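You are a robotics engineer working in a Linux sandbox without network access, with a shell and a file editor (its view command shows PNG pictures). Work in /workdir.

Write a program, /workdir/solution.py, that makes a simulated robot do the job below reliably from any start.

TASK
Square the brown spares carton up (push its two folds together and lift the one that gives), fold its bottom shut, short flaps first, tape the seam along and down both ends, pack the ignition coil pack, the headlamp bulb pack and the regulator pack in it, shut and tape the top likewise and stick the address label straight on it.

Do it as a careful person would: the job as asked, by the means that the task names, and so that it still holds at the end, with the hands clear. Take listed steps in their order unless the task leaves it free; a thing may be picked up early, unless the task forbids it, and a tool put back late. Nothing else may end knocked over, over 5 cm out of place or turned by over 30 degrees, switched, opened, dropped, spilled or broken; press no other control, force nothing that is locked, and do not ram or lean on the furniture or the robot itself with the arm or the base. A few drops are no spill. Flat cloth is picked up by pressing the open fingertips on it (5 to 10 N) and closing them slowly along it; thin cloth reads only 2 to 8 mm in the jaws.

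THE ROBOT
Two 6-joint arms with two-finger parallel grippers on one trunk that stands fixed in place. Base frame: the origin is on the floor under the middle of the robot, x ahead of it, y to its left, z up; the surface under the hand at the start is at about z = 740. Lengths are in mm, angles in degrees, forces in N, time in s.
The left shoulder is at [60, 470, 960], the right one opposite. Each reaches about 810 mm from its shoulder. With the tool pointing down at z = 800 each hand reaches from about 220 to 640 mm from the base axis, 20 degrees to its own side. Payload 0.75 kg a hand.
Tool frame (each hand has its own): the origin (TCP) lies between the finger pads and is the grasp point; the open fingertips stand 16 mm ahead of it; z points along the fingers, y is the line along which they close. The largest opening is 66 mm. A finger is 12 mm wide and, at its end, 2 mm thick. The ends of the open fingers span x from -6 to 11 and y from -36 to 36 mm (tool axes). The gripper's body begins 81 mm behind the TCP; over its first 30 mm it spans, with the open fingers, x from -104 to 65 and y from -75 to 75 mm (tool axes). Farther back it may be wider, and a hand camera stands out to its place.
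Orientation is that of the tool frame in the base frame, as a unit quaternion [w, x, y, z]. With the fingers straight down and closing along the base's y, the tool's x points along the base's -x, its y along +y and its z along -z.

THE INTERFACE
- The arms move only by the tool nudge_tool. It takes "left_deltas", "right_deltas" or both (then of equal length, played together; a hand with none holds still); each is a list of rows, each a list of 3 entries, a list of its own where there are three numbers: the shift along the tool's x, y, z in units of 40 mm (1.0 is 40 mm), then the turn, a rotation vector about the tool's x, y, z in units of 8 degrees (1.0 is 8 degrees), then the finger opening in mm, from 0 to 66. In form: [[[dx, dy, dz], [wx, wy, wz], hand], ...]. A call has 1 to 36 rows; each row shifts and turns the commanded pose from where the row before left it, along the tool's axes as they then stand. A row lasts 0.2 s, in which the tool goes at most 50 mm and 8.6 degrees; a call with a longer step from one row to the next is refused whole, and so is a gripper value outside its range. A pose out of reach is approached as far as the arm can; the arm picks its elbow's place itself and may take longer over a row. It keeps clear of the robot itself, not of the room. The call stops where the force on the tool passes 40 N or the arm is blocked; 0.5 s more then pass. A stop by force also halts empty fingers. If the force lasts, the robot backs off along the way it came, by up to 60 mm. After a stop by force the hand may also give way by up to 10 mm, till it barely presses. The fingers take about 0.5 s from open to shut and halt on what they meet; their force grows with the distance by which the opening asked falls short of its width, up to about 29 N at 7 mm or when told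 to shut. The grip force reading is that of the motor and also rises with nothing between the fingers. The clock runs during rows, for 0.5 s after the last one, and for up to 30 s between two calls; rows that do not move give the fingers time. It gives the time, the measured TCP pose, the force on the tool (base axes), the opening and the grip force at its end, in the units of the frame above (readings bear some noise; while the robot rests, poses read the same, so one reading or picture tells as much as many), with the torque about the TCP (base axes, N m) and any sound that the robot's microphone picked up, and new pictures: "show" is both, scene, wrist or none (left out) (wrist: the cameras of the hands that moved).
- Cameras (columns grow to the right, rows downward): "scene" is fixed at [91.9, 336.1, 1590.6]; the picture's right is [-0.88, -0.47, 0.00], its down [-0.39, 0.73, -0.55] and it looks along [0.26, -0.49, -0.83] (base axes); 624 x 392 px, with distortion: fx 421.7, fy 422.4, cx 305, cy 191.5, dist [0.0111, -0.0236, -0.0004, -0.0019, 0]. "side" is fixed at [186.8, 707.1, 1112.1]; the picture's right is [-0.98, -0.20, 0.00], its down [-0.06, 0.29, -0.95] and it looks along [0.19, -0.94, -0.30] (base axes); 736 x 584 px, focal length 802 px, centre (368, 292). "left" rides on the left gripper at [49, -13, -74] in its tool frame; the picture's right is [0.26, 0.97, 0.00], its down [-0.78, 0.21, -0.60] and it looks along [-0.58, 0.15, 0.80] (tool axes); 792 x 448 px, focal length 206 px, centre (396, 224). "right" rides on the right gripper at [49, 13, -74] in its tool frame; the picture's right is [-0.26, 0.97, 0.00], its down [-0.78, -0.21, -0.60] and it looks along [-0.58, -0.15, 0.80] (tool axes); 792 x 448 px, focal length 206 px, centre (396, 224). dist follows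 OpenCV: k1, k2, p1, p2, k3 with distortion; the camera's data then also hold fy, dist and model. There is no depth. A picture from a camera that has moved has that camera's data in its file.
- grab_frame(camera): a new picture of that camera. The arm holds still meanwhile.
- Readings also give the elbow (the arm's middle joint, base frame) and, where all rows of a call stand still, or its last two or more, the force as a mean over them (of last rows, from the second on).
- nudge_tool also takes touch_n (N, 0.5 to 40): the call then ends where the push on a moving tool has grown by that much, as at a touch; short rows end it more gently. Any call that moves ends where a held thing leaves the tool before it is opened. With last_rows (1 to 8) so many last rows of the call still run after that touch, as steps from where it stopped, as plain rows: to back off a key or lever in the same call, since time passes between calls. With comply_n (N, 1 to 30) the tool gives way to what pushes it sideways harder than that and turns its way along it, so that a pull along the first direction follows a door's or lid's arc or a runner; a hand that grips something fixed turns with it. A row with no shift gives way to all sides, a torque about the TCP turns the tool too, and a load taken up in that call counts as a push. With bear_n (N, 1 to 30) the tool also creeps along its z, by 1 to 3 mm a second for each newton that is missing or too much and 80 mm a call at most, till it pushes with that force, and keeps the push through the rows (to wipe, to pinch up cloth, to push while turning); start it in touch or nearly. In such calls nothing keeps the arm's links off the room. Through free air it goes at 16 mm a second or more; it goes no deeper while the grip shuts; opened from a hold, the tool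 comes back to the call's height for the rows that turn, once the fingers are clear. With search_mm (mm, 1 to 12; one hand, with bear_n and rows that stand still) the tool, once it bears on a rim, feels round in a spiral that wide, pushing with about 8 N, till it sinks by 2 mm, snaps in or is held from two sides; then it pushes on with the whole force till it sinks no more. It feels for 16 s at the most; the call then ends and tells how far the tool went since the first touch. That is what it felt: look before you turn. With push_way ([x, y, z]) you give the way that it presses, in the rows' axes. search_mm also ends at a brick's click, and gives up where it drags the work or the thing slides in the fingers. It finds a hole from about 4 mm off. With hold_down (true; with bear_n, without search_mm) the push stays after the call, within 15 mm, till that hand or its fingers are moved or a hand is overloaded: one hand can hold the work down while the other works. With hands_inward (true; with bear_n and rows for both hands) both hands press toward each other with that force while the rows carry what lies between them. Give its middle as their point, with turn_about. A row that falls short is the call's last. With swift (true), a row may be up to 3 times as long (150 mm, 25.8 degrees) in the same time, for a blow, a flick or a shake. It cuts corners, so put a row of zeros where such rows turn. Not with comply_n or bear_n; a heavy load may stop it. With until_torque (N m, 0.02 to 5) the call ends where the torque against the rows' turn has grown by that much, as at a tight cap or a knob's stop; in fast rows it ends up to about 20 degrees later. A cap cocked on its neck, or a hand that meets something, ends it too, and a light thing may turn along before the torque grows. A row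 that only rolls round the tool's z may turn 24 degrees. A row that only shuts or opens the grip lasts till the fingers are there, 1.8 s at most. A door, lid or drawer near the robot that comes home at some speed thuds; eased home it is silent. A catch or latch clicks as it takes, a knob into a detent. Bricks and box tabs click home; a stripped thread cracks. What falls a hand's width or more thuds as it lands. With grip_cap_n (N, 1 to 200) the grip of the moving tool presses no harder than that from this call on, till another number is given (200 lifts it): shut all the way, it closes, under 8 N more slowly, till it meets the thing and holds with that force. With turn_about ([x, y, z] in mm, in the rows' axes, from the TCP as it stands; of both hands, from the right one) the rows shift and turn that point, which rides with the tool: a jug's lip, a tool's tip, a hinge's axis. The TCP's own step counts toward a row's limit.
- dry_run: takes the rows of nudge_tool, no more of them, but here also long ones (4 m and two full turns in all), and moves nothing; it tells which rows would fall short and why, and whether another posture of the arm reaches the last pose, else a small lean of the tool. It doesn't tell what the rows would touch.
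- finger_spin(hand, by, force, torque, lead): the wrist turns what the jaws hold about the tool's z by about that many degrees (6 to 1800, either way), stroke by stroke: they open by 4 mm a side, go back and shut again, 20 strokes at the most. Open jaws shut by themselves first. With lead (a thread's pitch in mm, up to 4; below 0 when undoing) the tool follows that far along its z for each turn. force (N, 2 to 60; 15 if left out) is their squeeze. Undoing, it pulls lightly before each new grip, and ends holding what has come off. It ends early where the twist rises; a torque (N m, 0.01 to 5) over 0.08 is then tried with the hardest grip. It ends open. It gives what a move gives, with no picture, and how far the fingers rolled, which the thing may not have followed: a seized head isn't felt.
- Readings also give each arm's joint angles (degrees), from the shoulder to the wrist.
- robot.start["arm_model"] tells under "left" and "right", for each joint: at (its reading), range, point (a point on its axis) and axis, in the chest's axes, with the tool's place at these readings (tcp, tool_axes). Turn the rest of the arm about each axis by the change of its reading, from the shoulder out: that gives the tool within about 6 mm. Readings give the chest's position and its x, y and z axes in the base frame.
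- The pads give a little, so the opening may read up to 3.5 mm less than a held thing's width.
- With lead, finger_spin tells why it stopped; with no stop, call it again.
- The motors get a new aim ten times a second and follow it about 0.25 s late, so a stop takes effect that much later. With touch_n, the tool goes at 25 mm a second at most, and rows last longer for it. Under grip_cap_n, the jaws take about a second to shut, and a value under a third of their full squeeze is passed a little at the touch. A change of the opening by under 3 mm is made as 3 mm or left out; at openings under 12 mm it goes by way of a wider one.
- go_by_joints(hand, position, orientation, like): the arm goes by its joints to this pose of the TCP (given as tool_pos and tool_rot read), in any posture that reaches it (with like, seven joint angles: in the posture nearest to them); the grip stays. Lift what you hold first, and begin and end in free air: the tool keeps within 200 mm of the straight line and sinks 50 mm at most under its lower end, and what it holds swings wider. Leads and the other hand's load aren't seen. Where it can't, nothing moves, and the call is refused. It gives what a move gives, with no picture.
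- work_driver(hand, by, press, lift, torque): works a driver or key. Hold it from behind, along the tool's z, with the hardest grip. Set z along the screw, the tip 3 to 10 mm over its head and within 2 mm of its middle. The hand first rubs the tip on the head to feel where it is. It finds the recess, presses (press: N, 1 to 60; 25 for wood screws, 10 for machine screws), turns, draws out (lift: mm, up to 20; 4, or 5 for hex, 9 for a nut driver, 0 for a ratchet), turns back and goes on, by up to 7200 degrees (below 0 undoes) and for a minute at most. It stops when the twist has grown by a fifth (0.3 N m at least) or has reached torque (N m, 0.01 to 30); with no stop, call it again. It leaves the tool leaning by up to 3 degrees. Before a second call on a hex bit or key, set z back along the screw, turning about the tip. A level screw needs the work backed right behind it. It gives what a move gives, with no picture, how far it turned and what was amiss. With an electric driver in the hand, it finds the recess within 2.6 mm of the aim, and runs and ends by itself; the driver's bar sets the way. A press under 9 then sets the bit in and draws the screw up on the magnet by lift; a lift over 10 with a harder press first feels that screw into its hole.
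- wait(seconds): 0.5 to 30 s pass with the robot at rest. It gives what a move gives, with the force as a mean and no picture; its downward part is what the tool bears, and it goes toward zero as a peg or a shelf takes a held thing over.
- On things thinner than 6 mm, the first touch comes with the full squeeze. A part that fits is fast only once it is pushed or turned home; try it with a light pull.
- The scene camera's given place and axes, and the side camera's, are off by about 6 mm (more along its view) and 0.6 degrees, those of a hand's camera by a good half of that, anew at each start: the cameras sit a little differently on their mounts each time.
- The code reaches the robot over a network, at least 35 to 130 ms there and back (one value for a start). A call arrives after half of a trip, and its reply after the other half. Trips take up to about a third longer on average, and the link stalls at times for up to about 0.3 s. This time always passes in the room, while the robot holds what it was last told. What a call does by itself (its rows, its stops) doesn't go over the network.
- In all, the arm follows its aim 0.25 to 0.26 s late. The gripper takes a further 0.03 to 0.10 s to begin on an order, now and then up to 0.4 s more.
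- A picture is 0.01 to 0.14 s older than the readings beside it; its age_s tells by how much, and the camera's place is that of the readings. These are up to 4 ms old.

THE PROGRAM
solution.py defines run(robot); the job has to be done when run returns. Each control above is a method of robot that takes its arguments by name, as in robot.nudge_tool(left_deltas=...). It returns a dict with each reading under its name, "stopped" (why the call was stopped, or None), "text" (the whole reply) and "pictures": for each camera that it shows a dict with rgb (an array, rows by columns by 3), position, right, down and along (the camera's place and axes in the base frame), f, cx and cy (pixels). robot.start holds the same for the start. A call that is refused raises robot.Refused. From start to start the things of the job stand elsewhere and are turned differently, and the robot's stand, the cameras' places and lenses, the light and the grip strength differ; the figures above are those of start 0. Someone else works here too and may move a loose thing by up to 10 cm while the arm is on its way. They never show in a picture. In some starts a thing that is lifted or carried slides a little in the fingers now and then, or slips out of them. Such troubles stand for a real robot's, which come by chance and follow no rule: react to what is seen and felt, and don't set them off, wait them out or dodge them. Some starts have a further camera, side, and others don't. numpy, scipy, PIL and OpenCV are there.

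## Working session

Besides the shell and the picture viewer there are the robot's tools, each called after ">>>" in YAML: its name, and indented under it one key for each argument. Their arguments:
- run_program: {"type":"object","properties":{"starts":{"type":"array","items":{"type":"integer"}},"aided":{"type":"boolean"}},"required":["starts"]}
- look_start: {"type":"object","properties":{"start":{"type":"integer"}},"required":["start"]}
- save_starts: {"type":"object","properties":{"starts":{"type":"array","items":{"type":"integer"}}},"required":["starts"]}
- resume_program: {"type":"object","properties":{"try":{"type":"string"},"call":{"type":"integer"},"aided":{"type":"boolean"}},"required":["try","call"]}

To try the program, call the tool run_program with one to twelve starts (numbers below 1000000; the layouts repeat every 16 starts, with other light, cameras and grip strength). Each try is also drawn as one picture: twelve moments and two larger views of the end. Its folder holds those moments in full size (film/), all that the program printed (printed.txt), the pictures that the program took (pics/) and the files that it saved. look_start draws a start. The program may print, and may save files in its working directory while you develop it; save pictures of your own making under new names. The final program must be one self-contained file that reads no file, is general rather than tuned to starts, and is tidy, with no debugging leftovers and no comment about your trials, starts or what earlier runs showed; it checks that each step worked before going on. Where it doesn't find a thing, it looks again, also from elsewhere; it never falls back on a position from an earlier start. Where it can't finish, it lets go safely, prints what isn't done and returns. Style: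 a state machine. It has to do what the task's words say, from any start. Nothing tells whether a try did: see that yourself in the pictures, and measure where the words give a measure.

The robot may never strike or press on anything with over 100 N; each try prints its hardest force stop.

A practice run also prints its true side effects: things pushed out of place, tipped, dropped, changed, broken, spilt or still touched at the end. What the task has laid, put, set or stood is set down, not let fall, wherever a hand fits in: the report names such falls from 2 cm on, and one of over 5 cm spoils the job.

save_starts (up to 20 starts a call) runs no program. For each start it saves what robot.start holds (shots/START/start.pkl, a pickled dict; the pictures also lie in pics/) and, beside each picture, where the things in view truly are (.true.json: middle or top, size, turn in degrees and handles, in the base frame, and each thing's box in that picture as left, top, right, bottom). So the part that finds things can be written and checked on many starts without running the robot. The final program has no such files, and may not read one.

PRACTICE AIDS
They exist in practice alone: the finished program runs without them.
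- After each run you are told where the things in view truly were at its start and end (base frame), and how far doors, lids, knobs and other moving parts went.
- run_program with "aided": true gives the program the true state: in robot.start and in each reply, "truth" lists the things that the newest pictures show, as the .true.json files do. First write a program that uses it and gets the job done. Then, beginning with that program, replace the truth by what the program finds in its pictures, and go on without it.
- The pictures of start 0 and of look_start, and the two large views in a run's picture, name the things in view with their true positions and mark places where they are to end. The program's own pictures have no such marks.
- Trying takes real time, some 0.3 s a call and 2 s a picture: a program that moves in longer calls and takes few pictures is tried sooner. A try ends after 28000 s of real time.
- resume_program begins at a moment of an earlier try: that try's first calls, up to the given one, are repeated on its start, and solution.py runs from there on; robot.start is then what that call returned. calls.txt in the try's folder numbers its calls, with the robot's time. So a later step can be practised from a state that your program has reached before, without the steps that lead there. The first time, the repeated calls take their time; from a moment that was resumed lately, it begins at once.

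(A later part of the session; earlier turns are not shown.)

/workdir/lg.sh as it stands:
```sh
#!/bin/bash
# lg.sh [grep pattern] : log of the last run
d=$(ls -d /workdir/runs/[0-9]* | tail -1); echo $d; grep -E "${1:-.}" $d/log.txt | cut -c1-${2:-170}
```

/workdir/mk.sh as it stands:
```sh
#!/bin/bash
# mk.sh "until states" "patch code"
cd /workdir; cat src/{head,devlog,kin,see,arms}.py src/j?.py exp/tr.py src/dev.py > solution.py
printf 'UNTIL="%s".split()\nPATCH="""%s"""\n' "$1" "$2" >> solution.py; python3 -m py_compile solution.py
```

>>> resume_program:
  try: "112_start40"
  call: 59
  aided: true

```text
start 40: the program ran to its end; ended at 180 s after 36 calls; force stops 0; side effects: none; picture: runs/121_start40/film.png
truly, at the start (base frame, mm): brown spares carton middle [386.0, -200.0, 742.0], turned -93.0 degrees; ignition coil pack middle [346.0, 239.0, 770.0], turned -97.0 degrees; brown spares carton inside top [341.0, -197.0, 818.0], turned -93.0 degrees; headlamp bulb pack middle [288.0, 138.0, 771.0], turned -97.0 degrees; regulator pack middle [378.0, 127.0, 767.0], turned -97.0 degrees; address label middle [508.0, 98.0, 815.0], turned -115.0 degrees; brown spares carton left wall middle [388.0, -165.0, 748.0], turned to 2.0 degrees (shut 90.0, open 0.0); brown spares carton left bottom flap middle [303.0, -160.0, 748.0], turned to 0.0 degrees (shut 90.0, open 0.0); brown spares carton front bottom flap middle [297.0, -195.0, 742.0], turned to 0.0 degrees (shut 90.0, open 0.0); brown spares carton left top flap middle [473.0, -170.0, 748.0], turned to 0.0 degrees (shut 90.0, open 0.0); brown spares carton back wall middle [377.0, -350.0, 751.0], turned to 178.0 degrees (shut 90.0, open 0.0); brown spares carton back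 bottom flap middle [288.0, -344.0, 751.0], turned to 0.0 degrees (shut 90.0, open 0.0); brown spares carton front top flap middle [474.0, -206.0, 742.0], turned to 0.0 degrees (shut 90.0, open 0.0); small goods board middle [338.0, 172.0, 744.0], turned -97.0 degrees; brown spares carton back top flap middle [465.0, -355.0, 751.0], turned to 0.0 degrees (shut 90.0, open 0.0); label feeder middle [531.0, 87.0, 777.0], turned -115.0 degrees
truly, at the end (base frame, mm): brown spares carton middle [292.0, -245.0, 866.0], turned -43.0 degrees; ignition coil pack middle [346.0, 239.0, 770.0], turned -97.0 degrees; brown spares carton inside top [345.0, -189.0, 911.0], turned -43.0 degrees; headlamp bulb pack middle [288.0, 138.0, 771.0], turned -97.0 degrees; regulator pack middle [378.0, 127.0, 767.0], turned -97.0 degrees; address label middle [508.0, 98.0, 815.0], turned -115.0 degrees; brown spares carton left bottom flap middle [292.0, -142.0, 909.0], turned to 95.7 degrees (shut 90.0, open 0.0); brown spares carton back bottom flap middle [403.0, -136.0, 955.0], turned to -2.2 degrees (shut 90.0, open 0.0); brown spares carton front bottom flap middle [292.0, -245.0, 955.0], turned to 0.2 degrees (shut 90.0, open 0.0); brown spares carton left wall middle [266.0, -114.0, 866.0], turned to 87.4 degrees (shut 90.0, open 0.0); brown spares carton back wall middle [402.0, -137.0, 866.0], turned to 92.6 degrees (shut 90.0, open 0.0); brown spares carton right bottom flap middle [402.0, -241.0, 910.0], turned to 95.4 degrees (shut 90.0, open 0.0); brown spares carton left top flap middle [266.0, -114.0, 782.0], turned to 0.0 degrees (shut 90.0, open 0.0); brown spares carton right wall middle [429.0, -268.0, 866.0], turned to 87.4 degrees (shut 90.0, open 0.0); brown spares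 carton back top flap middle [402.0, -138.0, 778.0], turned to 0.9 degrees (shut 90.0, open 0.0); brown spares carton front top flap middle [293.0, -245.0, 778.0], turned to 0.5 degrees (shut 90.0, open 0.0)
truly, parts that move: brown spares carton left wall turns from 90 (shut) to 0 (open) degrees: 2 at the start, 2 to 135 on the way, 87.4 at the end; brown spares carton left bottom flap turns from 90 (shut) to 0 (open) degrees: 0 at the start, 0 to 172 on the way, 95.7 at the end; brown spares carton front bottom flap turns from 90 (shut) to 0 (open) degrees: 0 at the start, -1.1 to 0.8 on the way, 0.2 at the end; brown spares carton left top flap turns from 90 (shut) to 0 (open) degrees: 0 at the start, 0 to 0 on the way, 0 at the end; brown spares carton back wall turns from 90 (shut) to 0 (open) degrees: 178 at the start, 45 to 178 on the way, 92.6 at the end; brown spares carton back bottom flap turns from 90 (shut) to 0 (open) degrees: 0 at the start, -7.9 to 0 on the way, -2.2 at the end; brown spares carton front top flap turns from 90 (shut) to 0 (open) degrees: 0 at the start, 0 to 1.5 on the way, 0.5 at the end; brown spares carton back top flap turns from 90 (shut) to 0 (open) degrees: 0 at the start, 0 to 1.9 on the way, 0.9 at the end
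```

```bash
cd /workdir && ./lg.sh "." 150 | head -30
```

```text
/workdir/runs/121_start40
resumed (np.float64(0.19999999999998863), '/workdir/runs/112_start40/job.pkl')
== crease_short call 59 t=136 real=0
   found 63 [348.9, -175.7, -46.6, 86.9, 2.6, -0.1, 42.4, 46.2] [1.  0.9] 0.47
   T  c 346 -184 866 l -47/0 hz -1.00 th 87 B 1/-2/42/40 T 0/2/-/0 | l e 0 4 2 f 1 -1 -1 g66 r e -1 -1 -1 f 0 0 0 g46
   T  c 348 -185 866 l -47/0 hz -1.00 th 87 B 1/-2/42/114 T 0/2/-/0 | l e 0 5 1 f 1 -1 -1 g66 r e 0 1 2 f 2 0 -5 g46
   T  c 348 -185 866 l -47/0 hz -1.00 th 87 B 1/-2/42/128 T 0/2/-/0 | l e 0 5 1 f 1 -1 -1 g66 r e 1 -1 1 f 0 1 -5 g46
  STOP 71 stopped in row 8 (right hand): the held thing left the tool; the commanded pose is now the measured one
   T d1 c 339 -186 866 l -44/0 hz -1.00 th 87 B 1/-2/42/172 T 0/1/-/0 | l e 0 5 2 f 1 -1 -1 g66 r e 0 0 0 f 0 0 -2 g7
   T  c 341 -188 866 l -44/0 hz -1.00 th 87 B 1/-2/42/117 T 0/1/-/0 | l e -1 5 2 f 1 -1 -1 g66 r e -1 0 -1 f 0 -1 2 g46
== crease_short call 76 t=160 real=34
   found 81 [346.8, -183.1, -43.9, 87.4, -0.2, -0.5, 43.0, 109.4] [0.9 0.9] 0.56
   T  c 341 -188 866 l -44/-0 hz -1.00 th 87 B 1/-2/42/117 T 0/1/0/- | l e 0 0 -2 f 0 0 1 g66 r e -1 0 -2 f 0 0 0 g46
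   T  c 341 -188 866 l -45/-0 hz -1.00 th 87 B 0/-2/111/95 T 0/1/0/- | l e -1 0 -2 f 0 0 1 g66 r e 2 -2 2 f -1 0 -4 g46
   T  c 341 -189 866 l -44/-0 hz -1.00 th 87 B 0/-2/125/95 T 1/1/0/- | l e -1 0 -2 f 0 0 0 g66 r e -3 3 3 f 3 0 -6 g46
  STOP 89 stopped in row 8 (right hand): the held thing left the tool; the commanded pose is now the measured one
   T d-1 c 348 -192 867 l -43/-0 hz -1.00 th 88 B 0/-2/172/95 T 1/1/0/- | l e -1 0 -2 f 0 1 0 g66 r e 0 1 0 f 0 0 -2 g7
   T  c 347 -191 866 l -43/-0 hz -1.00 th 87 B 0/-2/96/95 T 0/1/0/- | l e -1 0 -2 f -1 1 0 g66 r e -1 2 0 f 1 -1 0 g46
== long_flaps call 94 t=180 real=61
== end call 95 t=180 real=61
```

```bash
cd /workdir; ./mk.sh "" ""
```

```text
(no output)
```

>>> run_program:
  starts: [44,45,46,47,48,49,50,51,52,53,54,55]

```text
start 44: the program ran to its end; ended at 1087 s after 543 calls; force stops 0; side effects: none; picture: runs/122_start44/film.png
truly, at the start (base frame, mm): brown spares carton middle [426.0, -217.0, 742.0], turned -80.0 degrees; ignition coil pack middle [378.0, 177.0, 770.0], turned -87.0 degrees; brown spares carton inside top [382.0, -225.0, 818.0], turned -80.0 degrees; headlamp bulb pack middle [340.0, 66.0, 771.0], turned -87.0 degrees; regulator pack middle [430.0, 72.0, 767.0], turned -87.0 degrees; address label middle [552.0, 95.0, 815.0], turned -76.0 degrees; small goods board middle [382.0, 109.0, 744.0], turned -87.0 degrees; brown spares carton left bottom flap middle [336.0, -198.0, 748.0], turned to 0.0 degrees (shut 90.0, open 0.0); brown spares carton left wall middle [419.0, -182.0, 748.0], turned to 2.0 degrees (shut 90.0, open 0.0); brown spares carton front bottom flap middle [338.0, -233.0, 742.0], turned to 0.0 degrees (shut 90.0, open 0.0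); label feeder middle [577.0, 101.0, 777.0], turned -76.0 degrees; brown spares carton left top flap middle [503.0, -167.0, 748.0], turned to 0.0 degrees (shut 90.0, open 0.0); brown spares carton back bottom flap middle [365.0, -380.0, 751.0], turned to 0.0 degrees (shut 90.0, open 0.0); brown spares carton front top flap middle [513.0, -201.0, 742.0], turned to 0.0 degrees (shut 90.0, open 0.0); brown spares carton back wall middle [453.0, -364.0, 751.0], turned to 178.0 degrees (shut 90.0, open 0.0); brown spares carton back top flap middle [540.0, -348.0, 751.0], turned to 0.0 degrees (shut 90.0, open 0.0)
truly, at the end (base frame, mm): brown spares carton middle [326.0, -241.0, 792.0], turned 134.0 degrees; address label middle [405.0, -158.0, 845.0], turned -135.0 degrees; brown spares carton front top flap middle [353.0, -214.0, 843.0], turned to 90.3 degrees (shut 90.0, open 0.0); brown spares carton left top flap middle [429.0, -238.0, 836.0], turned to 95.3 degrees (shut 90.0, open 0.0); brown spares carton left wall middle [457.0, -264.0, 792.0], turned to 87.4 degrees (shut 90.0, open 0.0); brown spares carton back top flap middle [404.0, -155.0, 843.0], turned to 90.4 degrees (shut 90.0, open 0.0); red tape gun middle [491.0, -633.0, 769.0], turned 18.0 degrees; brown spares carton right top flap middle [328.0, -131.0, 836.0], turned to 94.7 degrees (shut 90.0, open 0.0)
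truly, parts that move: brown spares carton left bottom flap turns from 90 (shut) to 0 (open) degrees: 0 at the start, 0 to 172 on the way, 89.7 at the end; brown spares carton left wall turns from 90 (shut) to 0 (open) degrees: 2 at the start, 2 to 135 on the way, 87.4 at the end; brown spares carton front bottom flap turns from 90 (shut) to 0 (open) degrees: 0 at the start, -1.9 to 90.5 on the way, 90.1 at the end; brown spares carton left top flap turns from 90 (shut) to 0 (open) degrees: 0 at the start, 0 to 172 on the way, 95.3 at the end; brown spares carton back bottom flap turns from 90 (shut) to 0 (open) degrees: 0 at the start, -9.3 to 90.4 on the way, 90 at the end; brown spares carton front top flap turns from 90 (shut) to 0 (open) degrees: 0 at the start, -3.9 to 90.5 on the way, 90.3 at the end; brown spares carton back wall turns from 90 (shut) to 0 (open) degrees: 178 at the start, 45 to 178 on the way, 92.6 at the end; brown spares carton back top flap turns from 90 (shut) to 0 (open) degrees: 0 at the start, -2.4 to 90.4 on the way, 90.4 at the end

start 45: the program ran to its end; ended at 1041 s after 539 calls; force stops 0; side effects: none; picture: runs/122_start45/film.png
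truly, at the start (base frame, mm): brown spares carton middle [468.0, -155.0, 742.0], turned -80.0 degrees; ignition coil pack middle [391.0, 176.0, 770.0], turned -100.0 degrees; brown spares carton inside top [424.0, -163.0, 818.0], turned -80.0 degrees; headlamp bulb pack middle [328.0, 77.0, 771.0], turned -100.0 degrees; regulator pack middle [417.0, 62.0, 767.0], turned -100.0 degrees; address label middle [570.0, 112.0, 815.0], turned -116.0 degrees; brown spares carton back bottom flap middle [406.0, -318.0, 751.0], turned to 0.0 degrees (shut 90.0, open 0.0); brown spares carton back wall middle [494.0, -303.0, 751.0], turned to 178.0 degrees (shut 90.0, open 0.0); small goods board middle [380.0, 109.0, 744.0], turned -100.0 degrees; brown spares carton back top flap middle [581.0, -287.0, 751.0], turned to 0.0 degrees (shut 90.0, open 0.0); brown spares carton front bottom flap middle [380.0, -170.0, 742.0], turned to 0.0 degrees (shut 90.0, open 0.0); brown spares carton right top flap middle [583.0, -322.0, 744.0], turned to -0.0 degrees (shut 90.0, open 0.0); brown spares carton left bottom flap middle [378.0, -135.0, 748.0], turned to 0.0 degrees (shut 90.0, open 0.0); brown spares carton left wall middle [461.0, -120.0, 748.0], turned to 2.0 degrees (shut 90.0, open 0.0); brown spares carton front top flap middle [555.0, -139.0, 742.0], turned to 0.0 degrees (shut 90.0, open 0.0); brown spares carton left top flap middle [545.0, -106.0, 748.0], turned to 0.0 degrees (shut 90.0, open 0.0)
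truly, at the end (base frame, mm): brown spares carton middle [327.0, -243.0, 792.0], turned 134.0 degrees; address label middle [409.0, -165.0, 845.0], turned -136.0 degrees; brown spares carton front top flap middle [355.0, -217.0, 843.0], turned to 90.3 degrees (shut 90.0, open 0.0); brown spares carton left top flap middle [430.0, -242.0, 835.0], turned to 96.1 degrees (shut 90.0, open 0.0); red tape gun middle [456.0, -550.0, 769.0], turned 3.0 degrees; brown spares carton left wall middle [458.0, -268.0, 792.0], turned to 87.4 degrees (shut 90.0, open 0.0); brown spares carton back top flap middle [406.0, -159.0, 843.0], turned to 90.4 degrees (shut 90.0, open 0.0); brown spares carton right top flap middle [331.0, -133.0, 836.0], turned to 94.2 degrees (shut 90.0, open 0.0)
truly, parts that move: brown spares carton back bottom flap turns from 90 (shut) to 0 (open) degrees: 0 at the start, -8.4 to 90.4 on the way, 90 at the end; brown spares carton back wall turns from 90 (shut) to 0 (open) degrees: 178 at the start, 45 to 178 on the way, 92.6 at the end; brown spares carton back top flap turns from 90 (shut) to 0 (open) degrees: 0 at the start, -4.6 to 90.4 on the way, 90.4 at the end; brown spares carton front bottom flap turns from 90 (shut) to 0 (open) degrees: 0 at the start, 0 to 90.4 on the way, 90 at the end; brown spares carton right top flap turns from 90 (shut) to 0 (open) degrees: -0 at the start, -0 to 172 on the way, 94.2 at the end; brown spares carton left bottom flap turns from 90 (shut) to 0 (open) degrees: 0 at the start, 0 to 172 on the way, 89.7 at the end; brown spares carton left wall turns from 90 (shut) to 0 (open) degrees: 2 at the start, 2 to 135 on the way, 87.4 at the end; brown spares carton front top flap turns from 90 (shut) to 0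 (open) degrees: 0 at the start, -4.8 to 90.5 on the way, 90.3 at the end

start 46: the program ran to its end; ended at 1172 s after 605 calls; force stops 0; side effects: none; picture: runs/122_start46/film.png
truly, at the start (base frame, mm): brown spares carton middle [458.0, -138.0, 742.0], turned -85.0 degrees; ignition coil pack middle [382.0, 248.0, 770.0], turned -90.0 degrees; brown spares carton inside top [414.0, -142.0, 818.0], turned -85.0 degrees; headlamp bulb pack middle [337.0, 140.0, 771.0], turned -90.0 degrees; regulator pack middle [427.0, 140.0, 767.0], turned -90.0 degrees; address label middle [571.0, 178.0, 815.0], turned -110.0 degrees; brown spares carton front bottom flap middle [370.0, -146.0, 742.0], turned to 0.0 degrees (shut 90.0, open 0.0); brown spares carton left bottom flap middle [370.0, -110.0, 748.0], turned to 0.0 degrees (shut 90.0, open 0.0); small goods board middle [382.0, 180.0, 744.0], turned -90.0 degrees; brown spares carton back bottom flap middle [383.0, -295.0, 751.0], turned to 0.0 degrees (shut 90.0, open 0.0); brown spares carton left wall middle [455.0, -103.0, 748.0], turned to 2.0 degrees (shut 90.0, open 0.0); brown spares carton back wall middle [472.0, -287.0, 751.0], turned to 178.0 degrees (shut 90.0, open 0.0); brown spares carton left top flap middle [540.0, -95.0, 748.0], turned to 0.0 degrees (shut 90.0, open 0.0); brown spares carton front top flap middle [547.0, -130.0, 742.0], turned to 0.0 degrees (shut 90.0, open 0.0); brown spares carton back top flap middle [560.0, -279.0, 751.0], turned to 0.0 degrees (shut 90.0, open 0.0); label feeder middle [596.0, 169.0, 777.0], turned -110.0 degrees
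truly, at the end (base frame, mm): brown spares carton middle [314.0, -241.0, 792.0], turned 130.0 degrees; address label middle [397.0, -166.0, 845.0], turned -141.0 degrees; brown spares carton front top flap middle [343.0, -216.0, 843.0], turned to 90.3 degrees (shut 90.0, open 0.0); brown spares carton left top flap middle [417.0, -247.0, 836.0], turned to 94.7 degrees (shut 90.0, open 0.0); red tape gun middle [475.0, -496.0, 769.0], turned 33.0 degrees; brown spares carton left wall middle [443.0, -275.0, 792.0], turned to 87.4 degrees (shut 90.0, open 0.0); brown spares carton back top flap middle [398.0, -162.0, 843.0], turned to 90.4 degrees (shut 90.0, open 0.0); brown spares carton right top flap middle [325.0, -131.0, 836.0], turned to 94.6 degrees (shut 90.0, open 0.0); small goods board middle [382.0, 180.0, 744.0], turned -90.0 degrees
truly, parts that move: brown spares carton front bottom flap turns from 90 (shut) to 0 (open) degrees: 0 at the start, -2.7 to 90.5 on the way, 90 at the end; brown spares carton left bottom flap turns from 90 (shut) to 0 (open) degrees: 0 at the start, 0 to 172 on the way, 89.7 at the end; brown spares carton back bottom flap turns from 90 (shut) to 0 (open) degrees: 0 at the start, -7.7 to 90.4 on the way, 90 at the end; brown spares carton left wall turns from 90 (shut) to 0 (open) degrees: 2 at the start, 2 to 135 on the way, 87.4 at the end; brown spares carton back wall turns from 90 (shut) to 0 (open) degrees: 178 at the start, 45 to 178 on the way, 92.6 at the end; brown spares carton left top flap turns from 90 (shut) to 0 (open) degrees: 0 at the start, 0 to 172 on the way, 94.7 at the end; brown spares carton front top flap turns from 90 (shut) to 0 (open) degrees: 0 at the start, -3.8 to 90.5 on the way, 90.3 at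 the end; brown spares carton back top flap turns from 90 (shut) to 0 (open) degrees: 0 at the start, -3.8 to 90.4 on the way, 90.4 at the end

start 47: the program ran to its end; ended at 922 s after 489 calls; force stops 0; side effects: none; picture: runs/122_start47/film.png
truly, at the start (base frame, mm): brown spares carton middle [453.0, -147.0, 742.0], turned -97.0 degrees; ignition coil pack middle [428.0, 263.0, 770.0], turned -115.0 degrees; brown spares carton inside top [409.0, -141.0, 818.0], turned -97.0 degrees; headlamp bulb pack middle [341.0, 184.0, 771.0], turned -115.0 degrees; regulator pack middle [422.0, 146.0, 767.0], turned -115.0 degrees; address label middle [598.0, 151.0, 815.0], turned -108.0 degrees; small goods board middle [399.0, 201.0, 744.0], turned -115.0 degrees; brown spares carton left bottom flap middle [373.0, -102.0, 748.0], turned to 0.0 degrees (shut 90.0, open 0.0); brown spares carton front bottom flap middle [365.0, -136.0, 742.0], turned to 0.0 degrees (shut 90.0, open 0.0); label feeder middle [622.0, 143.0, 777.0], turned -108.0 degrees; brown spares carton back bottom flap middle [347.0, -285.0, 751.0], turned to 0.0 degrees (shut 90.0, open 0.0); brown spares carton left wall middle [457.0, -112.0, 748.0], turned to 2.0 degrees (shut 90.0, open 0.0); brown spares carton right bottom flap middle [347.0, -320.0, 744.0], turned to -0.0 degrees (shut 90.0, open 0.0); brown spares carton back wall middle [435.0, -295.0, 751.0], turned to 178.0 degrees (shut 90.0, open 0.0); brown spares carton left top flap middle [542.0, -122.0, 748.0], turned to 0.0 degrees (shut 90.0, open 0.0); brown spares carton front top flap middle [541.0, -157.0, 742.0], turned to 0.0 degrees (shut 90.0, open 0.0)
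truly, at the end (base frame, mm): brown spares carton middle [323.0, -249.0, 792.0], turned 133.0 degrees; ignition coil pack middle [364.0, -171.0, 767.0], turned 134.0 degrees; headlamp bulb pack middle [409.0, -196.0, 768.0], turned -136.0 degrees; regulator pack middle [393.0, -179.0, 808.0], turned -135.0 degrees; address label middle [402.0, -171.0, 845.0], turned -137.0 degrees; brown spares carton front top flap middle [351.0, -223.0, 843.0], turned to 90.3 degrees (shut 90.0, open 0.0); brown spares carton left top flap middle [426.0, -250.0, 835.0], turned to 95.6 degrees (shut 90.0, open 0.0); red tape gun middle [454.0, -476.0, 769.0], turned -12.0 degrees; brown spares carton left wall middle [453.0, -277.0, 792.0], turned to 87.5 degrees (shut 90.0, open 0.0); brown spares carton back top flap middle [403.0, -166.0, 843.0], turned to 90.4 degrees (shut 90.0, open 0.0); brown spares carton right top flap middle [328.0, -140.0, 837.0], turned to 93.6 degrees (shut 90.0, open 0.0); small goods board middle [399.0, 201.0, 744.0], turned -115.0 degrees
truly, parts that move: brown spares carton left bottom flap turns from 90 (shut) to 0 (open) degrees: 0 at the start, 0 to 172 on the way, 89.7 at the end; brown spares carton front bottom flap turns from 90 (shut) to 0 (open) degrees: 0 at the start, 0 to 90.4 on the way, 90.2 at the end; brown spares carton back bottom flap turns from 90 (shut) to 0 (open) degrees: 0 at the start, -8.6 to 90.4 on the way, 90 at the end; brown spares carton left wall turns from 90 (shut) to 0 (open) degrees: 2 at the start, 2 to 135 on the way, 87.5 at the end; brown spares carton right bottom flap turns from 90 (shut) to 0 (open) degrees: -0 at the start, -0 to 172 on the way, 89.9 at the end; brown spares carton back wall turns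 from 90 (shut) to 0 (open) degrees: 178 at the start, 45 to 178 on the way, 92.5 at the end; brown spares carton left top flap turns from 90 (shut) to 0 (open) degrees: 0 at the start, 0 to 172 on the way, 95.6 at the end; brown spares carton front top flap turns from 90 (shut) to 0 (open) degrees: 0 at the start, -1.6 to 90.5 on the way, 90.3 at the end

start 48: the program ran to its end; ended at 844 s after 426 calls; force stops 0; side effects: none; picture: runs/122_start48/film.png
truly, at the start (base frame, mm): brown spares carton middle [387.0, -150.0, 742.0], turned -90.0 degrees; ignition coil pack middle [332.0, 198.0, 770.0], turned -90.0 degrees; brown spares carton inside top [342.0, -150.0, 818.0], turned -90.0 degrees; headlamp bulb pack middle [287.0, 90.0, 771.0], turned -90.0 degrees; regulator pack middle [377.0, 90.0, 767.0], turned -90.0 degrees; address label middle [506.0, 120.0, 815.0], turned -90.0 degrees; small goods board middle [332.0, 130.0, 744.0], turned -90.0 degrees; brown spares carton left bottom flap middle [302.0, -115.0, 748.0], turned to 0.0 degrees (shut 90.0, open 0.0); brown spares carton left wall middle [387.0, -115.0, 748.0], turned to 2.0 degrees (shut 90.0, open 0.0); brown spares carton front bottom flap middle [298.0, -150.0, 742.0], turned to 0.0 degrees (shut 90.0, open 0.0); label feeder middle [532.0, 120.0, 777.0], turned -90.0 degrees; brown spares carton left top flap middle [472.0, -115.0, 748.0], turned to 0.0 degrees (shut 90.0, open 0.0); brown spares carton back bottom flap middle [298.0, -300.0, 751.0], turned to 0.0 degrees (shut 90.0, open 0.0); brown spares carton front top flap middle [476.0, -150.0, 742.0], turned to 0.0 degrees (shut 90.0, open 0.0); brown spares carton back wall middle [387.0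, -300.0, 751.0], turned to 178.0 degrees (shut 90.0, open 0.0); brown spares carton back top flap middle [476.0, -300.0, 751.0], turned to 0.0 degrees (shut 90.0, open 0.0)
truly, at the end (base frame, mm): brown spares carton middle [329.0, -234.0, 792.0], turned 134.0 degrees; ignition coil pack middle [369.0, -157.0, 767.0], turned -45.0 degrees; brown spares carton inside top [384.0, -181.0, 748.0], turned 134.0 degrees; headlamp bulb pack middle [411.0, -184.0, 768.0], turned -135.0 degrees; regulator pack middle [395.0, -159.0, 808.0], turned -134.0 degrees; address label middle [410.0, -155.0, 845.0], turned -137.0 degrees; brown spares carton front top flap middle [356.0, -208.0, 843.0], turned to 90.4 degrees (shut 90.0, open 0.0); red tape gun middle [426.0, -548.0, 769.0], turned 10.0 degrees; brown spares carton left top flap middle [432.0, -234.0, 836.0], turned to 94.4 degrees (shut 90.0, open 0.0); brown spares carton left wall middle [459.0, -260.0, 792.0], turned to 87.4 degrees (shut 90.0, open 0.0); brown spares carton back top flap middle [408.0, -150.0, 843.0], turned to 90.4 degrees (shut 90.0, open 0.0); brown spares carton right top flap middle [333.0, -124.0, 836.0], turned to 94.6 degrees (shut 90.0, open 0.0); brown spares carton front bottom flap middle [356.0, -208.0, 742.0], turned to 90.0 degrees (shut 90.0, open 0.0); brown spares carton left bottom flap middle [432.0, -233.0, 745.0], turned to 89.7 degrees (shut 90.0, open 0.0); yellow patch lead middle [556.0, 540.0, 742.0]
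truly, parts that move: brown spares carton left bottom flap turns from 90 (shut) to 0 (open) degrees: 0 at the start, 0 to 172 on the way, 89.7 at the end; brown spares carton left wall turns from 90 (shut) to 0 (open) degrees: 2 at the start, 2 to 135 on the way, 87.4 at the end; brown spares carton front bottom flap turns from 90 (shut) to 0 (open) degrees: 0 at the start, 0 to 90.4 on the way, 90 at the end; brown spares carton left top flap turns from 90 (shut) to 0 (open) degrees: 0 at the start, 0 to 172 on the way, 94.4 at the end; brown spares carton back bottom flap turns from 90 (shut) to 0 (open) degrees: 0 at the start, -8.4 to 90.4 on the way, 90 at the end; brown spares carton front top flap turns from 90 (shut) to 0 (open) degrees: 0 at the start, -0.6 to 90.5 on the way, 90.4 at the end; brown spares carton back wall turns from 90 (shut) to 0 (open) degrees: 178 at the start, 45 to 178 on the way, 92.6 at the end; brown spares carton back top flap turns from 90 (shut) to 0 (open) degrees: 0 at the start, -2.5 to 90.4 on the way, 90.4 at the end

start 49: the program ran to its end; ended at 905 s after 452 calls; force stops 0; side effects: none; picture: runs/122_start49/film.png
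truly, at the start (base frame, mm): brown spares carton middle [440.0, -147.0, 742.0], turned -103.0 degrees; ignition coil pack middle [372.0, 278.0, 770.0], turned -84.0 degrees; brown spares carton inside top [397.0, -137.0, 818.0], turned -103.0 degrees; headlamp bulb pack middle [339.0, 166.0, 771.0], turned -84.0 degrees; regulator pack middle [429.0, 176.0, 767.0], turned -84.0 degrees; address label middle [546.0, 183.0, 815.0], turned -94.0 degrees; small goods board middle [379.0, 210.0, 744.0], turned -84.0 degrees; brown spares carton left bottom flap middle [365.0, -93.0, 748.0], turned to 0.0 degrees (shut 90.0, open 0.0); brown spares carton front bottom flap middle [354.0, -127.0, 742.0], turned to 0.0 degrees (shut 90.0, open 0.0); brown spares carton back bottom flap middle [321.0, -273.0, 751.0], turned to 0.0 degrees (shut 90.0, open 0.0); label feeder middle [571.0, 181.0, 777.0], turned -94.0 degrees; brown spares carton left wall middle [448.0, -112.0, 748.0], turned to 2.0 degrees (shut 90.0, open 0.0); brown spares carton back wall middle [407.0, -293.0, 751.0], turned to 178.0 degrees (shut 90.0, open 0.0); brown spares carton right bottom flap middle [317.0, -308.0, 744.0], turned to -0.0 degrees (shut 90.0, open 0.0); brown spares carton left top flap middle [531.0, -131.0, 748.0], turned to 0.0 degrees (shut 90.0, open 0.0); brown spares carton front top flap middle [527.0, -166.0, 742.0], turned to 0.0 degrees (shut 90.0, open 0.0)
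truly, at the end (base frame, mm): brown spares carton middle [312.0, -242.0, 792.0], turned 131.0 degrees; ignition coil pack middle [357.0, -163.0, 767.0], turned 132.0 degrees; brown spares carton inside top [370.0, -191.0, 748.0], turned 131.0 degrees; headlamp bulb pack middle [403.0, -190.0, 768.0], turned 41.0 degrees; regulator pack middle [387.0, -172.0, 808.0], turned 44.0 degrees; address label middle [396.0, -169.0, 845.0], turned -139.0 degrees; brown spares carton front top flap middle [341.0, -217.0, 843.0], turned to 90.4 degrees (shut 90.0, open 0.0); brown spares carton left top flap middle [415.0, -246.0, 836.0], turned to 95.5 degrees (shut 90.0, open 0.0); brown spares carton left wall middle [441.0, -273.0, 792.0], turned to 87.4 degrees (shut 90.0, open 0.0); red tape gun middle [508.0, -497.0, 769.0], turned 19.0 degrees; brown spares carton back top flap middle [395.0, -161.0, 843.0], turned to 90.4 degrees (shut 90.0, open 0.0); brown spares carton right top flap middle [321.0, -132.0, 836.0], turned to 94.9 degrees (shut 90.0, open 0.0); brown spares carton front bottom flap middle [341.0, -217.0, 742.0], turned to 90.0 degrees (shut 90.0, open 0.0); brown spares carton left bottom flap middle [415.0, -246.0, 745.0], turned to 89.7 degrees (shut 90.0, open 0.0); small goods board middle [379.0, 210.0, 744.0], turned -84.0 degrees
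truly, parts that move: brown spares carton left bottom flap turns from 90 (shut) to 0 (open) degrees: 0 at the start, 0 to 172 on the way, 89.7 at the end; brown spares carton front bottom flap turns from 90 (shut) to 0 (open) degrees: 0 at the start, -0.2 to 90.5 on the way, 90 at the end; brown spares carton back bottom flap turns from 90 (shut) to 0 (open) degrees: 0 at the start, -8.6 to 90.4 on the way, 90 at the end; brown spares carton left wall turns from 90 (shut) to 0 (open) degrees: 2 at the start, 2 to 135 on the way, 87.4 at the end; brown spares carton back wall turns from 90 (shut) to 0 (open) degrees: 178 at the start, 45 to 178 on the way, 92.6 at the end; brown spares carton right bottom flap turns from 90 (shut) to 0 (open) degrees: -0 at the start, -0 to 172 on the way, 89.7 at the end; brown spares carton left top flap turns from 90 (shut) to 0 (open) degrees: 0 at the start, 0 to 172 on the way, 95.5 at the end; brown spares carton front top flap turns from 90 (shut) to 0 (open) degrees: 0 at the start, -0.3 to 90.6 on the way, 90.4 at the end

start 50: the program ran to its end; ended at 998 s after 495 calls; force stops 0; side effects: none; picture: runs/122_start50/film.png
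truly, at the start (base frame, mm): brown spares carton middle [412.0, -101.0, 742.0], turned -97.0 degrees; ignition coil pack middle [395.0, 219.0, 770.0], turned -92.0 degrees; brown spares carton inside top [367.0, -96.0, 818.0], turned -97.0 degrees; headlamp bulb pack middle [345.0, 113.0, 771.0], turned -92.0 degrees; regulator pack middle [435.0, 109.0, 767.0], turned -92.0 degrees; address label middle [591.0, 197.0, 815.0], turned -118.0 degrees; small goods board middle [392.0, 151.0, 744.0], turned -92.0 degrees; brown spares carton left bottom flap middle [332.0, -56.0, 748.0], turned to 0.0 degrees (shut 90.0, open 0.0); brown spares carton front bottom flap middle [324.0, -90.0, 742.0], turned to 0.0 degrees (shut 90.0, open 0.0); brown spares carton left wall middle [416.0, -66.0, 748.0], turned to 2.0 degrees (shut 90.0, open 0.0); brown spares carton back bottom flap middle [305.0, -239.0, 751.0], turned to 0.0 degrees (shut 90.0, open 0.0); brown spares carton back wall middle [393.0, -250.0, 751.0], turned to 178.0 degrees (shut 90.0, open 0.0); brown spares carton left top flap middle [500.0, -77.0, 748.0], turned to 0.0 degrees (shut 90.0, open 0.0); brown spares carton front top flap middle [500.0, -112.0, 742.0], turned to 0.0 degrees (shut 90.0, open 0.0); label feeder middle [614.0, 185.0, 777.0], turned -118.0 degrees; brown spares carton back top flap middle [482.0, -261.0, 751.0], turned to 0.0 degrees (shut 90.0, open 0.0)
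truly, at the end (base frame, mm): brown spares carton middle [317.0, -254.0, 792.0], turned 134.0 degrees; ignition coil pack middle [361.0, -172.0, 767.0], turned 135.0 degrees; headlamp bulb pack middle [404.0, -199.0, 768.0], turned -135.0 degrees; regulator pack middle [385.0, -180.0, 808.0], turned 47.0 degrees; address label middle [397.0, -176.0, 845.0], turned -137.0 degrees; brown spares carton front top flap middle [344.0, -227.0, 843.0], turned to 90.3 degrees (shut 90.0, open 0.0); brown spares carton left top flap middle [420.0, -253.0, 836.0], turned to 94.4 degrees (shut 90.0, open 0.0); brown spares carton left wall middle [447.0, -279.0, 792.0], turned to 87.5 degrees (shut 90.0, open 0.0); red tape gun middle [477.0, -527.0, 769.0], turned 16.0 degrees; brown spares carton back top flap middle [396.0, -169.0, 843.0], turned to 90.4 degrees (shut 90.0, open 0.0); brown spares carton right top flap middle [320.0, -144.0, 836.0], turned to 95.4 degrees (shut 90.0, open 0.0); brown spares carton front bottom flap middle [344.0, -227.0, 742.0], turned to 90.0 degrees (shut 90.0, open 0.0); brown spares carton left bottom flap middle [420.0, -253.0, 745.0], turned to 89.7 degrees (shut 90.0, open 0.0); brown spares carton right wall middle [293.0, -117.0, 792.0], turned to 87.5 degrees (shut 90.0, open 0.0); brown spares carton back wall middle [423.0, -143.0, 792.0], turned to 92.5 degrees (shut 90.0, open 0.0)
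truly, parts that move: brown spares carton left bottom flap turns from 90 (shut) to 0 (open) degrees: 0 at the start, 0 to 172 on the way, 89.7 at the end; brown spares carton front bottom flap turns from 90 (shut) to 0 (open) degrees: 0 at the start, -0.2 to 90.5 on the way, 90 at the end; brown spares carton left wall turns from 90 (shut) to 0 (open) degrees: 2 at the start, 2 to 135 on the way, 87.5 at the end; brown spares carton back bottom flap turns from 90 (shut) to 0 (open) degrees: 0 at the start, -8.4 to 90.4 on the way, 90 at the end; brown spares carton back wall turns from 90 (shut) to 0 (open) degrees: 178 at the start, 45 to 178 on the way, 92.5 at the end; brown spares carton left top flap turns from 90 (shut) to 0 (open) degrees: 0 at the start, 0 to 172 on the way, 94.4 at the end; brown spares carton front top flap turns from 90 (shut) to 0 (open) degrees: 0 at the start, -2.9 to 90.5 on the way, 90.3 at the end; brown spares carton back top flap turns from 90 (shut) to 0 (open) degrees: 0 at the start, -4.4 to 90.5 on the way, 90.4 at the end

start 51: the program ran to its end; ended at 464 s after 240 calls; force stops 0; side effects: none; picture: runs/122_start51/film.png
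truly, at the start (base frame, mm): brown spares carton middle [432.0, -141.0, 742.0], turned -85.0 degrees; ignition coil pack middle [382.0, 248.0, 770.0], turned -90.0 degrees; brown spares carton inside top [388.0, -145.0, 818.0], turned -85.0 degrees; headlamp bulb pack middle [337.0, 140.0, 771.0], turned -90.0 degrees; regulator pack middle [427.0, 140.0, 767.0], turned -90.0 degrees; address label middle [590.0, 170.0, 815.0], turned -83.0 degrees; brown spares carton left bottom flap middle [345.0, -113.0, 748.0], turned to 0.0 degrees (shut 90.0, open 0.0); brown spares carton front bottom flap middle [344.0, -149.0, 742.0], turned to 0.0 degrees (shut 90.0, open 0.0); small goods board middle [382.0, 180.0, 744.0], turned -90.0 degrees; brown spares carton left wall middle [430.0, -106.0, 748.0], turned to 2.0 degrees (shut 90.0, open 0.0); brown spares carton left top flap middle [514.0, -99.0, 748.0], turned to 0.0 degrees (shut 90.0, open 0.0); brown spares carton back bottom flap middle [356.0, -298.0, 751.0], turned to 0.0 degrees (shut 90.0, open 0.0); brown spares carton front top flap middle [521.0, -134.0, 742.0], turned to 0.0 degrees (shut 90.0, open 0.0); brown spares carton back wall middle [445.0, -291.0, 751.0], turned to 178.0 degrees (shut 90.0, open 0.0); label feeder middle [616.0, 173.0, 777.0], turned -83.0 degrees; brown spares carton right bottom flap middle [363.0, -333.0, 744.0], turned to -0.0 degrees (shut 90.0, open 0.0)
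truly, at the end (base frame, mm): brown spares carton middle [288.0, -241.0, 866.0], turned -45.0 degrees; ignition coil pack middle [382.0, 248.0, 770.0], turned -90.0 degrees; headlamp bulb pack middle [337.0, 140.0, 771.0], turned -90.0 degrees; regulator pack middle [427.0, 140.0, 767.0], turned -90.0 degrees; address label middle [590.0, 170.0, 815.0], turned -83.0 degrees; small goods board middle [382.0, 180.0, 744.0], turned -90.0 degrees
truly, parts that move: brown spares carton left bottom flap turns from 90 (shut) to 0 (open) degrees: 0 at the start, 0 to 172 on the way, 92.9 at the end; brown spares carton front bottom flap turns from 90 (shut) to 0 (open) degrees: 0 at the start, -2.8 to 86.9 on the way, 42.7 at the end; brown spares carton left wall turns from 90 (shut) to 0 (open) degrees: 2 at the start, 2 to 135 on the way, 87.4 at the end; brown spares carton left top flap turns from 90 (shut) to 0 (open) degrees: 0 at the start, 0 to 0 on the way, 0 at the end; brown spares carton back bottom flap turns from 90 (shut) to 0 (open) degrees: 0 at the start, -7.2 to 90.4 on the way, 45.9 at the end; brown spares carton front top flap turns from 90 (shut) to 0 (open) degrees: 0 at the start, 0 to 1.4 on the way, 1 at the end; brown spares carton back wall turns from 90 (shut) to 0 (open) degrees: 178 at the start, 45 to 178 on the way, 92.6 at the end; brown spares carton right bottom flap turns from 90 (shut) to 0 (open) degrees: -0 at the start, -0 to 172 on the way, 95.2 at the end

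start 52: the program ran to its end; ended at 384 s after 204 calls; force stops 3, the hardest at 55 N; side effects: pk gun was pushed out of place; picture: runs/122_start52/film.png
truly, at the start (base frame, mm): brown spares carton middle [420.0, -65.0, 742.0], turned -81.0 degrees; ignition coil pack middle [370.0, 323.0, 770.0], turned -104.0 degrees; brown spares carton inside top [376.0, -72.0, 818.0], turned -81.0 degrees; headlamp bulb pack middle [300.0, 229.0, 771.0], turned -104.0 degrees; regulator pack middle [387.0, 207.0, 767.0], turned -104.0 degrees; address label middle [534.0, 213.0, 815.0], turned -111.0 degrees; brown spares carton left bottom flap middle [331.0, -44.0, 748.0], turned to 0.0 degrees (shut 90.0, open 0.0); small goods board middle [353.0, 257.0, 744.0], turned -104.0 degrees; brown spares carton front bottom flap middle [333.0, -79.0, 742.0], turned to 0.0 degrees (shut 90.0, open 0.0); brown spares carton left wall middle [415.0, -31.0, 748.0], turned to 2.0 degrees (shut 90.0, open 0.0); label feeder middle [558.0, 204.0, 777.0], turned -111.0 degrees; brown spares carton back bottom flap middle [356.0, -227.0, 751.0], turned to 0.0 degrees (shut 90.0, open 0.0); brown spares carton left top flap middle [499.0, -18.0, 748.0], turned to 0.0 degrees (shut 90.0, open 0.0); brown spares carton back wall middle [443.0, -213.0, 751.0], turned to 178.0 degrees (shut 90.0, open 0.0); brown spares carton front top flap middle [508.0, -52.0, 742.0], turned to 0.0 degrees (shut 90.0, open 0.0); brown spares carton back top flap middle [531.0, -200.0, 751.0], turned to 0.0 degrees (shut 90.0, open 0.0)
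truly, at the end (base frame, mm): brown spares carton middle [335.0, -221.0, 866.0], turned -37.0 degrees; ignition coil pack middle [370.0, 323.0, 770.0], turned -104.0 degrees; brown spares carton inside top [382.0, -159.0, 911.0], turned -37.0 degrees; headlamp bulb pack middle [300.0, 229.0, 771.0], turned -104.0 degrees; regulator pack middle [387.0, 207.0, 767.0], turned -104.0 degrees; address label middle [534.0, 213.0, 815.0], turned -111.0 degrees; brown spares carton front bottom flap middle [353.0, -197.0, 942.0], turned to 49.3 degrees (shut 90.0, open 0.0); brown spares carton left bottom flap middle [325.0, -118.0, 910.0], turned to 94.3 degrees (shut 90.0, open 0.0); brown spares carton back bottom flap middle [417.0, -125.0, 943.0], turned to 47.0 degrees (shut 90.0, open 0.0); brown spares carton left wall middle [295.0, -94.0, 866.0], turned to 87.4 degrees (shut 90.0, open 0.0); brown spares carton right bottom flap middle [444.0, -205.0, 911.0], turned to 93.5 degrees (shut 90.0, open 0.0); red tape gun middle [396.0, -502.0, 769.0], turned 15.0 degrees; brown spares carton back wall middle [433.0, -102.0, 866.0], turned to 92.6 degrees (shut 90.0, open 0.0); brown spares carton left top flap middle [295.0, -94.0, 782.0], turned to -0.0 degrees (shut 90.0, open 0.0); brown spares carton right wall middle [473.0, -229.0, 866.0], turned to 87.4 degrees (shut 90.0, open 0.0); brown spares carton front top flap middle [335.0, -221.0, 778.0], turned to -1.3 degrees (shut 90.0, open 0.0)
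truly, parts that move: brown spares carton left bottom flap turns from 90 (shut) to 0 (open) degrees: 0 at the start, 0 to 172 on the way, 94.3 at the end; brown spares carton front bottom flap turns from 90 (shut) to 0 (open) degrees: 0 at the start, -0.8 to 90.6 on the way, 49.3 at the end; brown spares carton left wall turns from 90 (shut) to 0 (open) degrees: 2 at the start, 2 to 135 on the way, 87.4 at the end; brown spares carton back bottom flap turns from 90 (shut) to 0 (open) degrees: 0 at the start, -6.4 to 90.4 on the way, 47 at the end; brown spares carton left top flap turns from 90 (shut) to 0 (open) degrees: 0 at the start, 0 to 0 on the way, -0 at the end; brown spares carton back wall turns from 90 (shut) to 0 (open) degrees: 178 at the start, 45 to 178 on the way, 92.6 at the end; brown spares carton front top flap turns from 90 (shut) to 0 (open) degrees: 0 at the start, -5 to 2.6 on the way, -1.3 at the end; brown spares carton back top flap turns from 90 (shut) to 0 (open) degrees: 0 at the start, 0 to 14.1 on the way, 3.9 at the end

start 53: the program ran to its end; ended at 1099 s after 559 calls; force stops 0; side effects: none; picture: runs/122_start53/film.png
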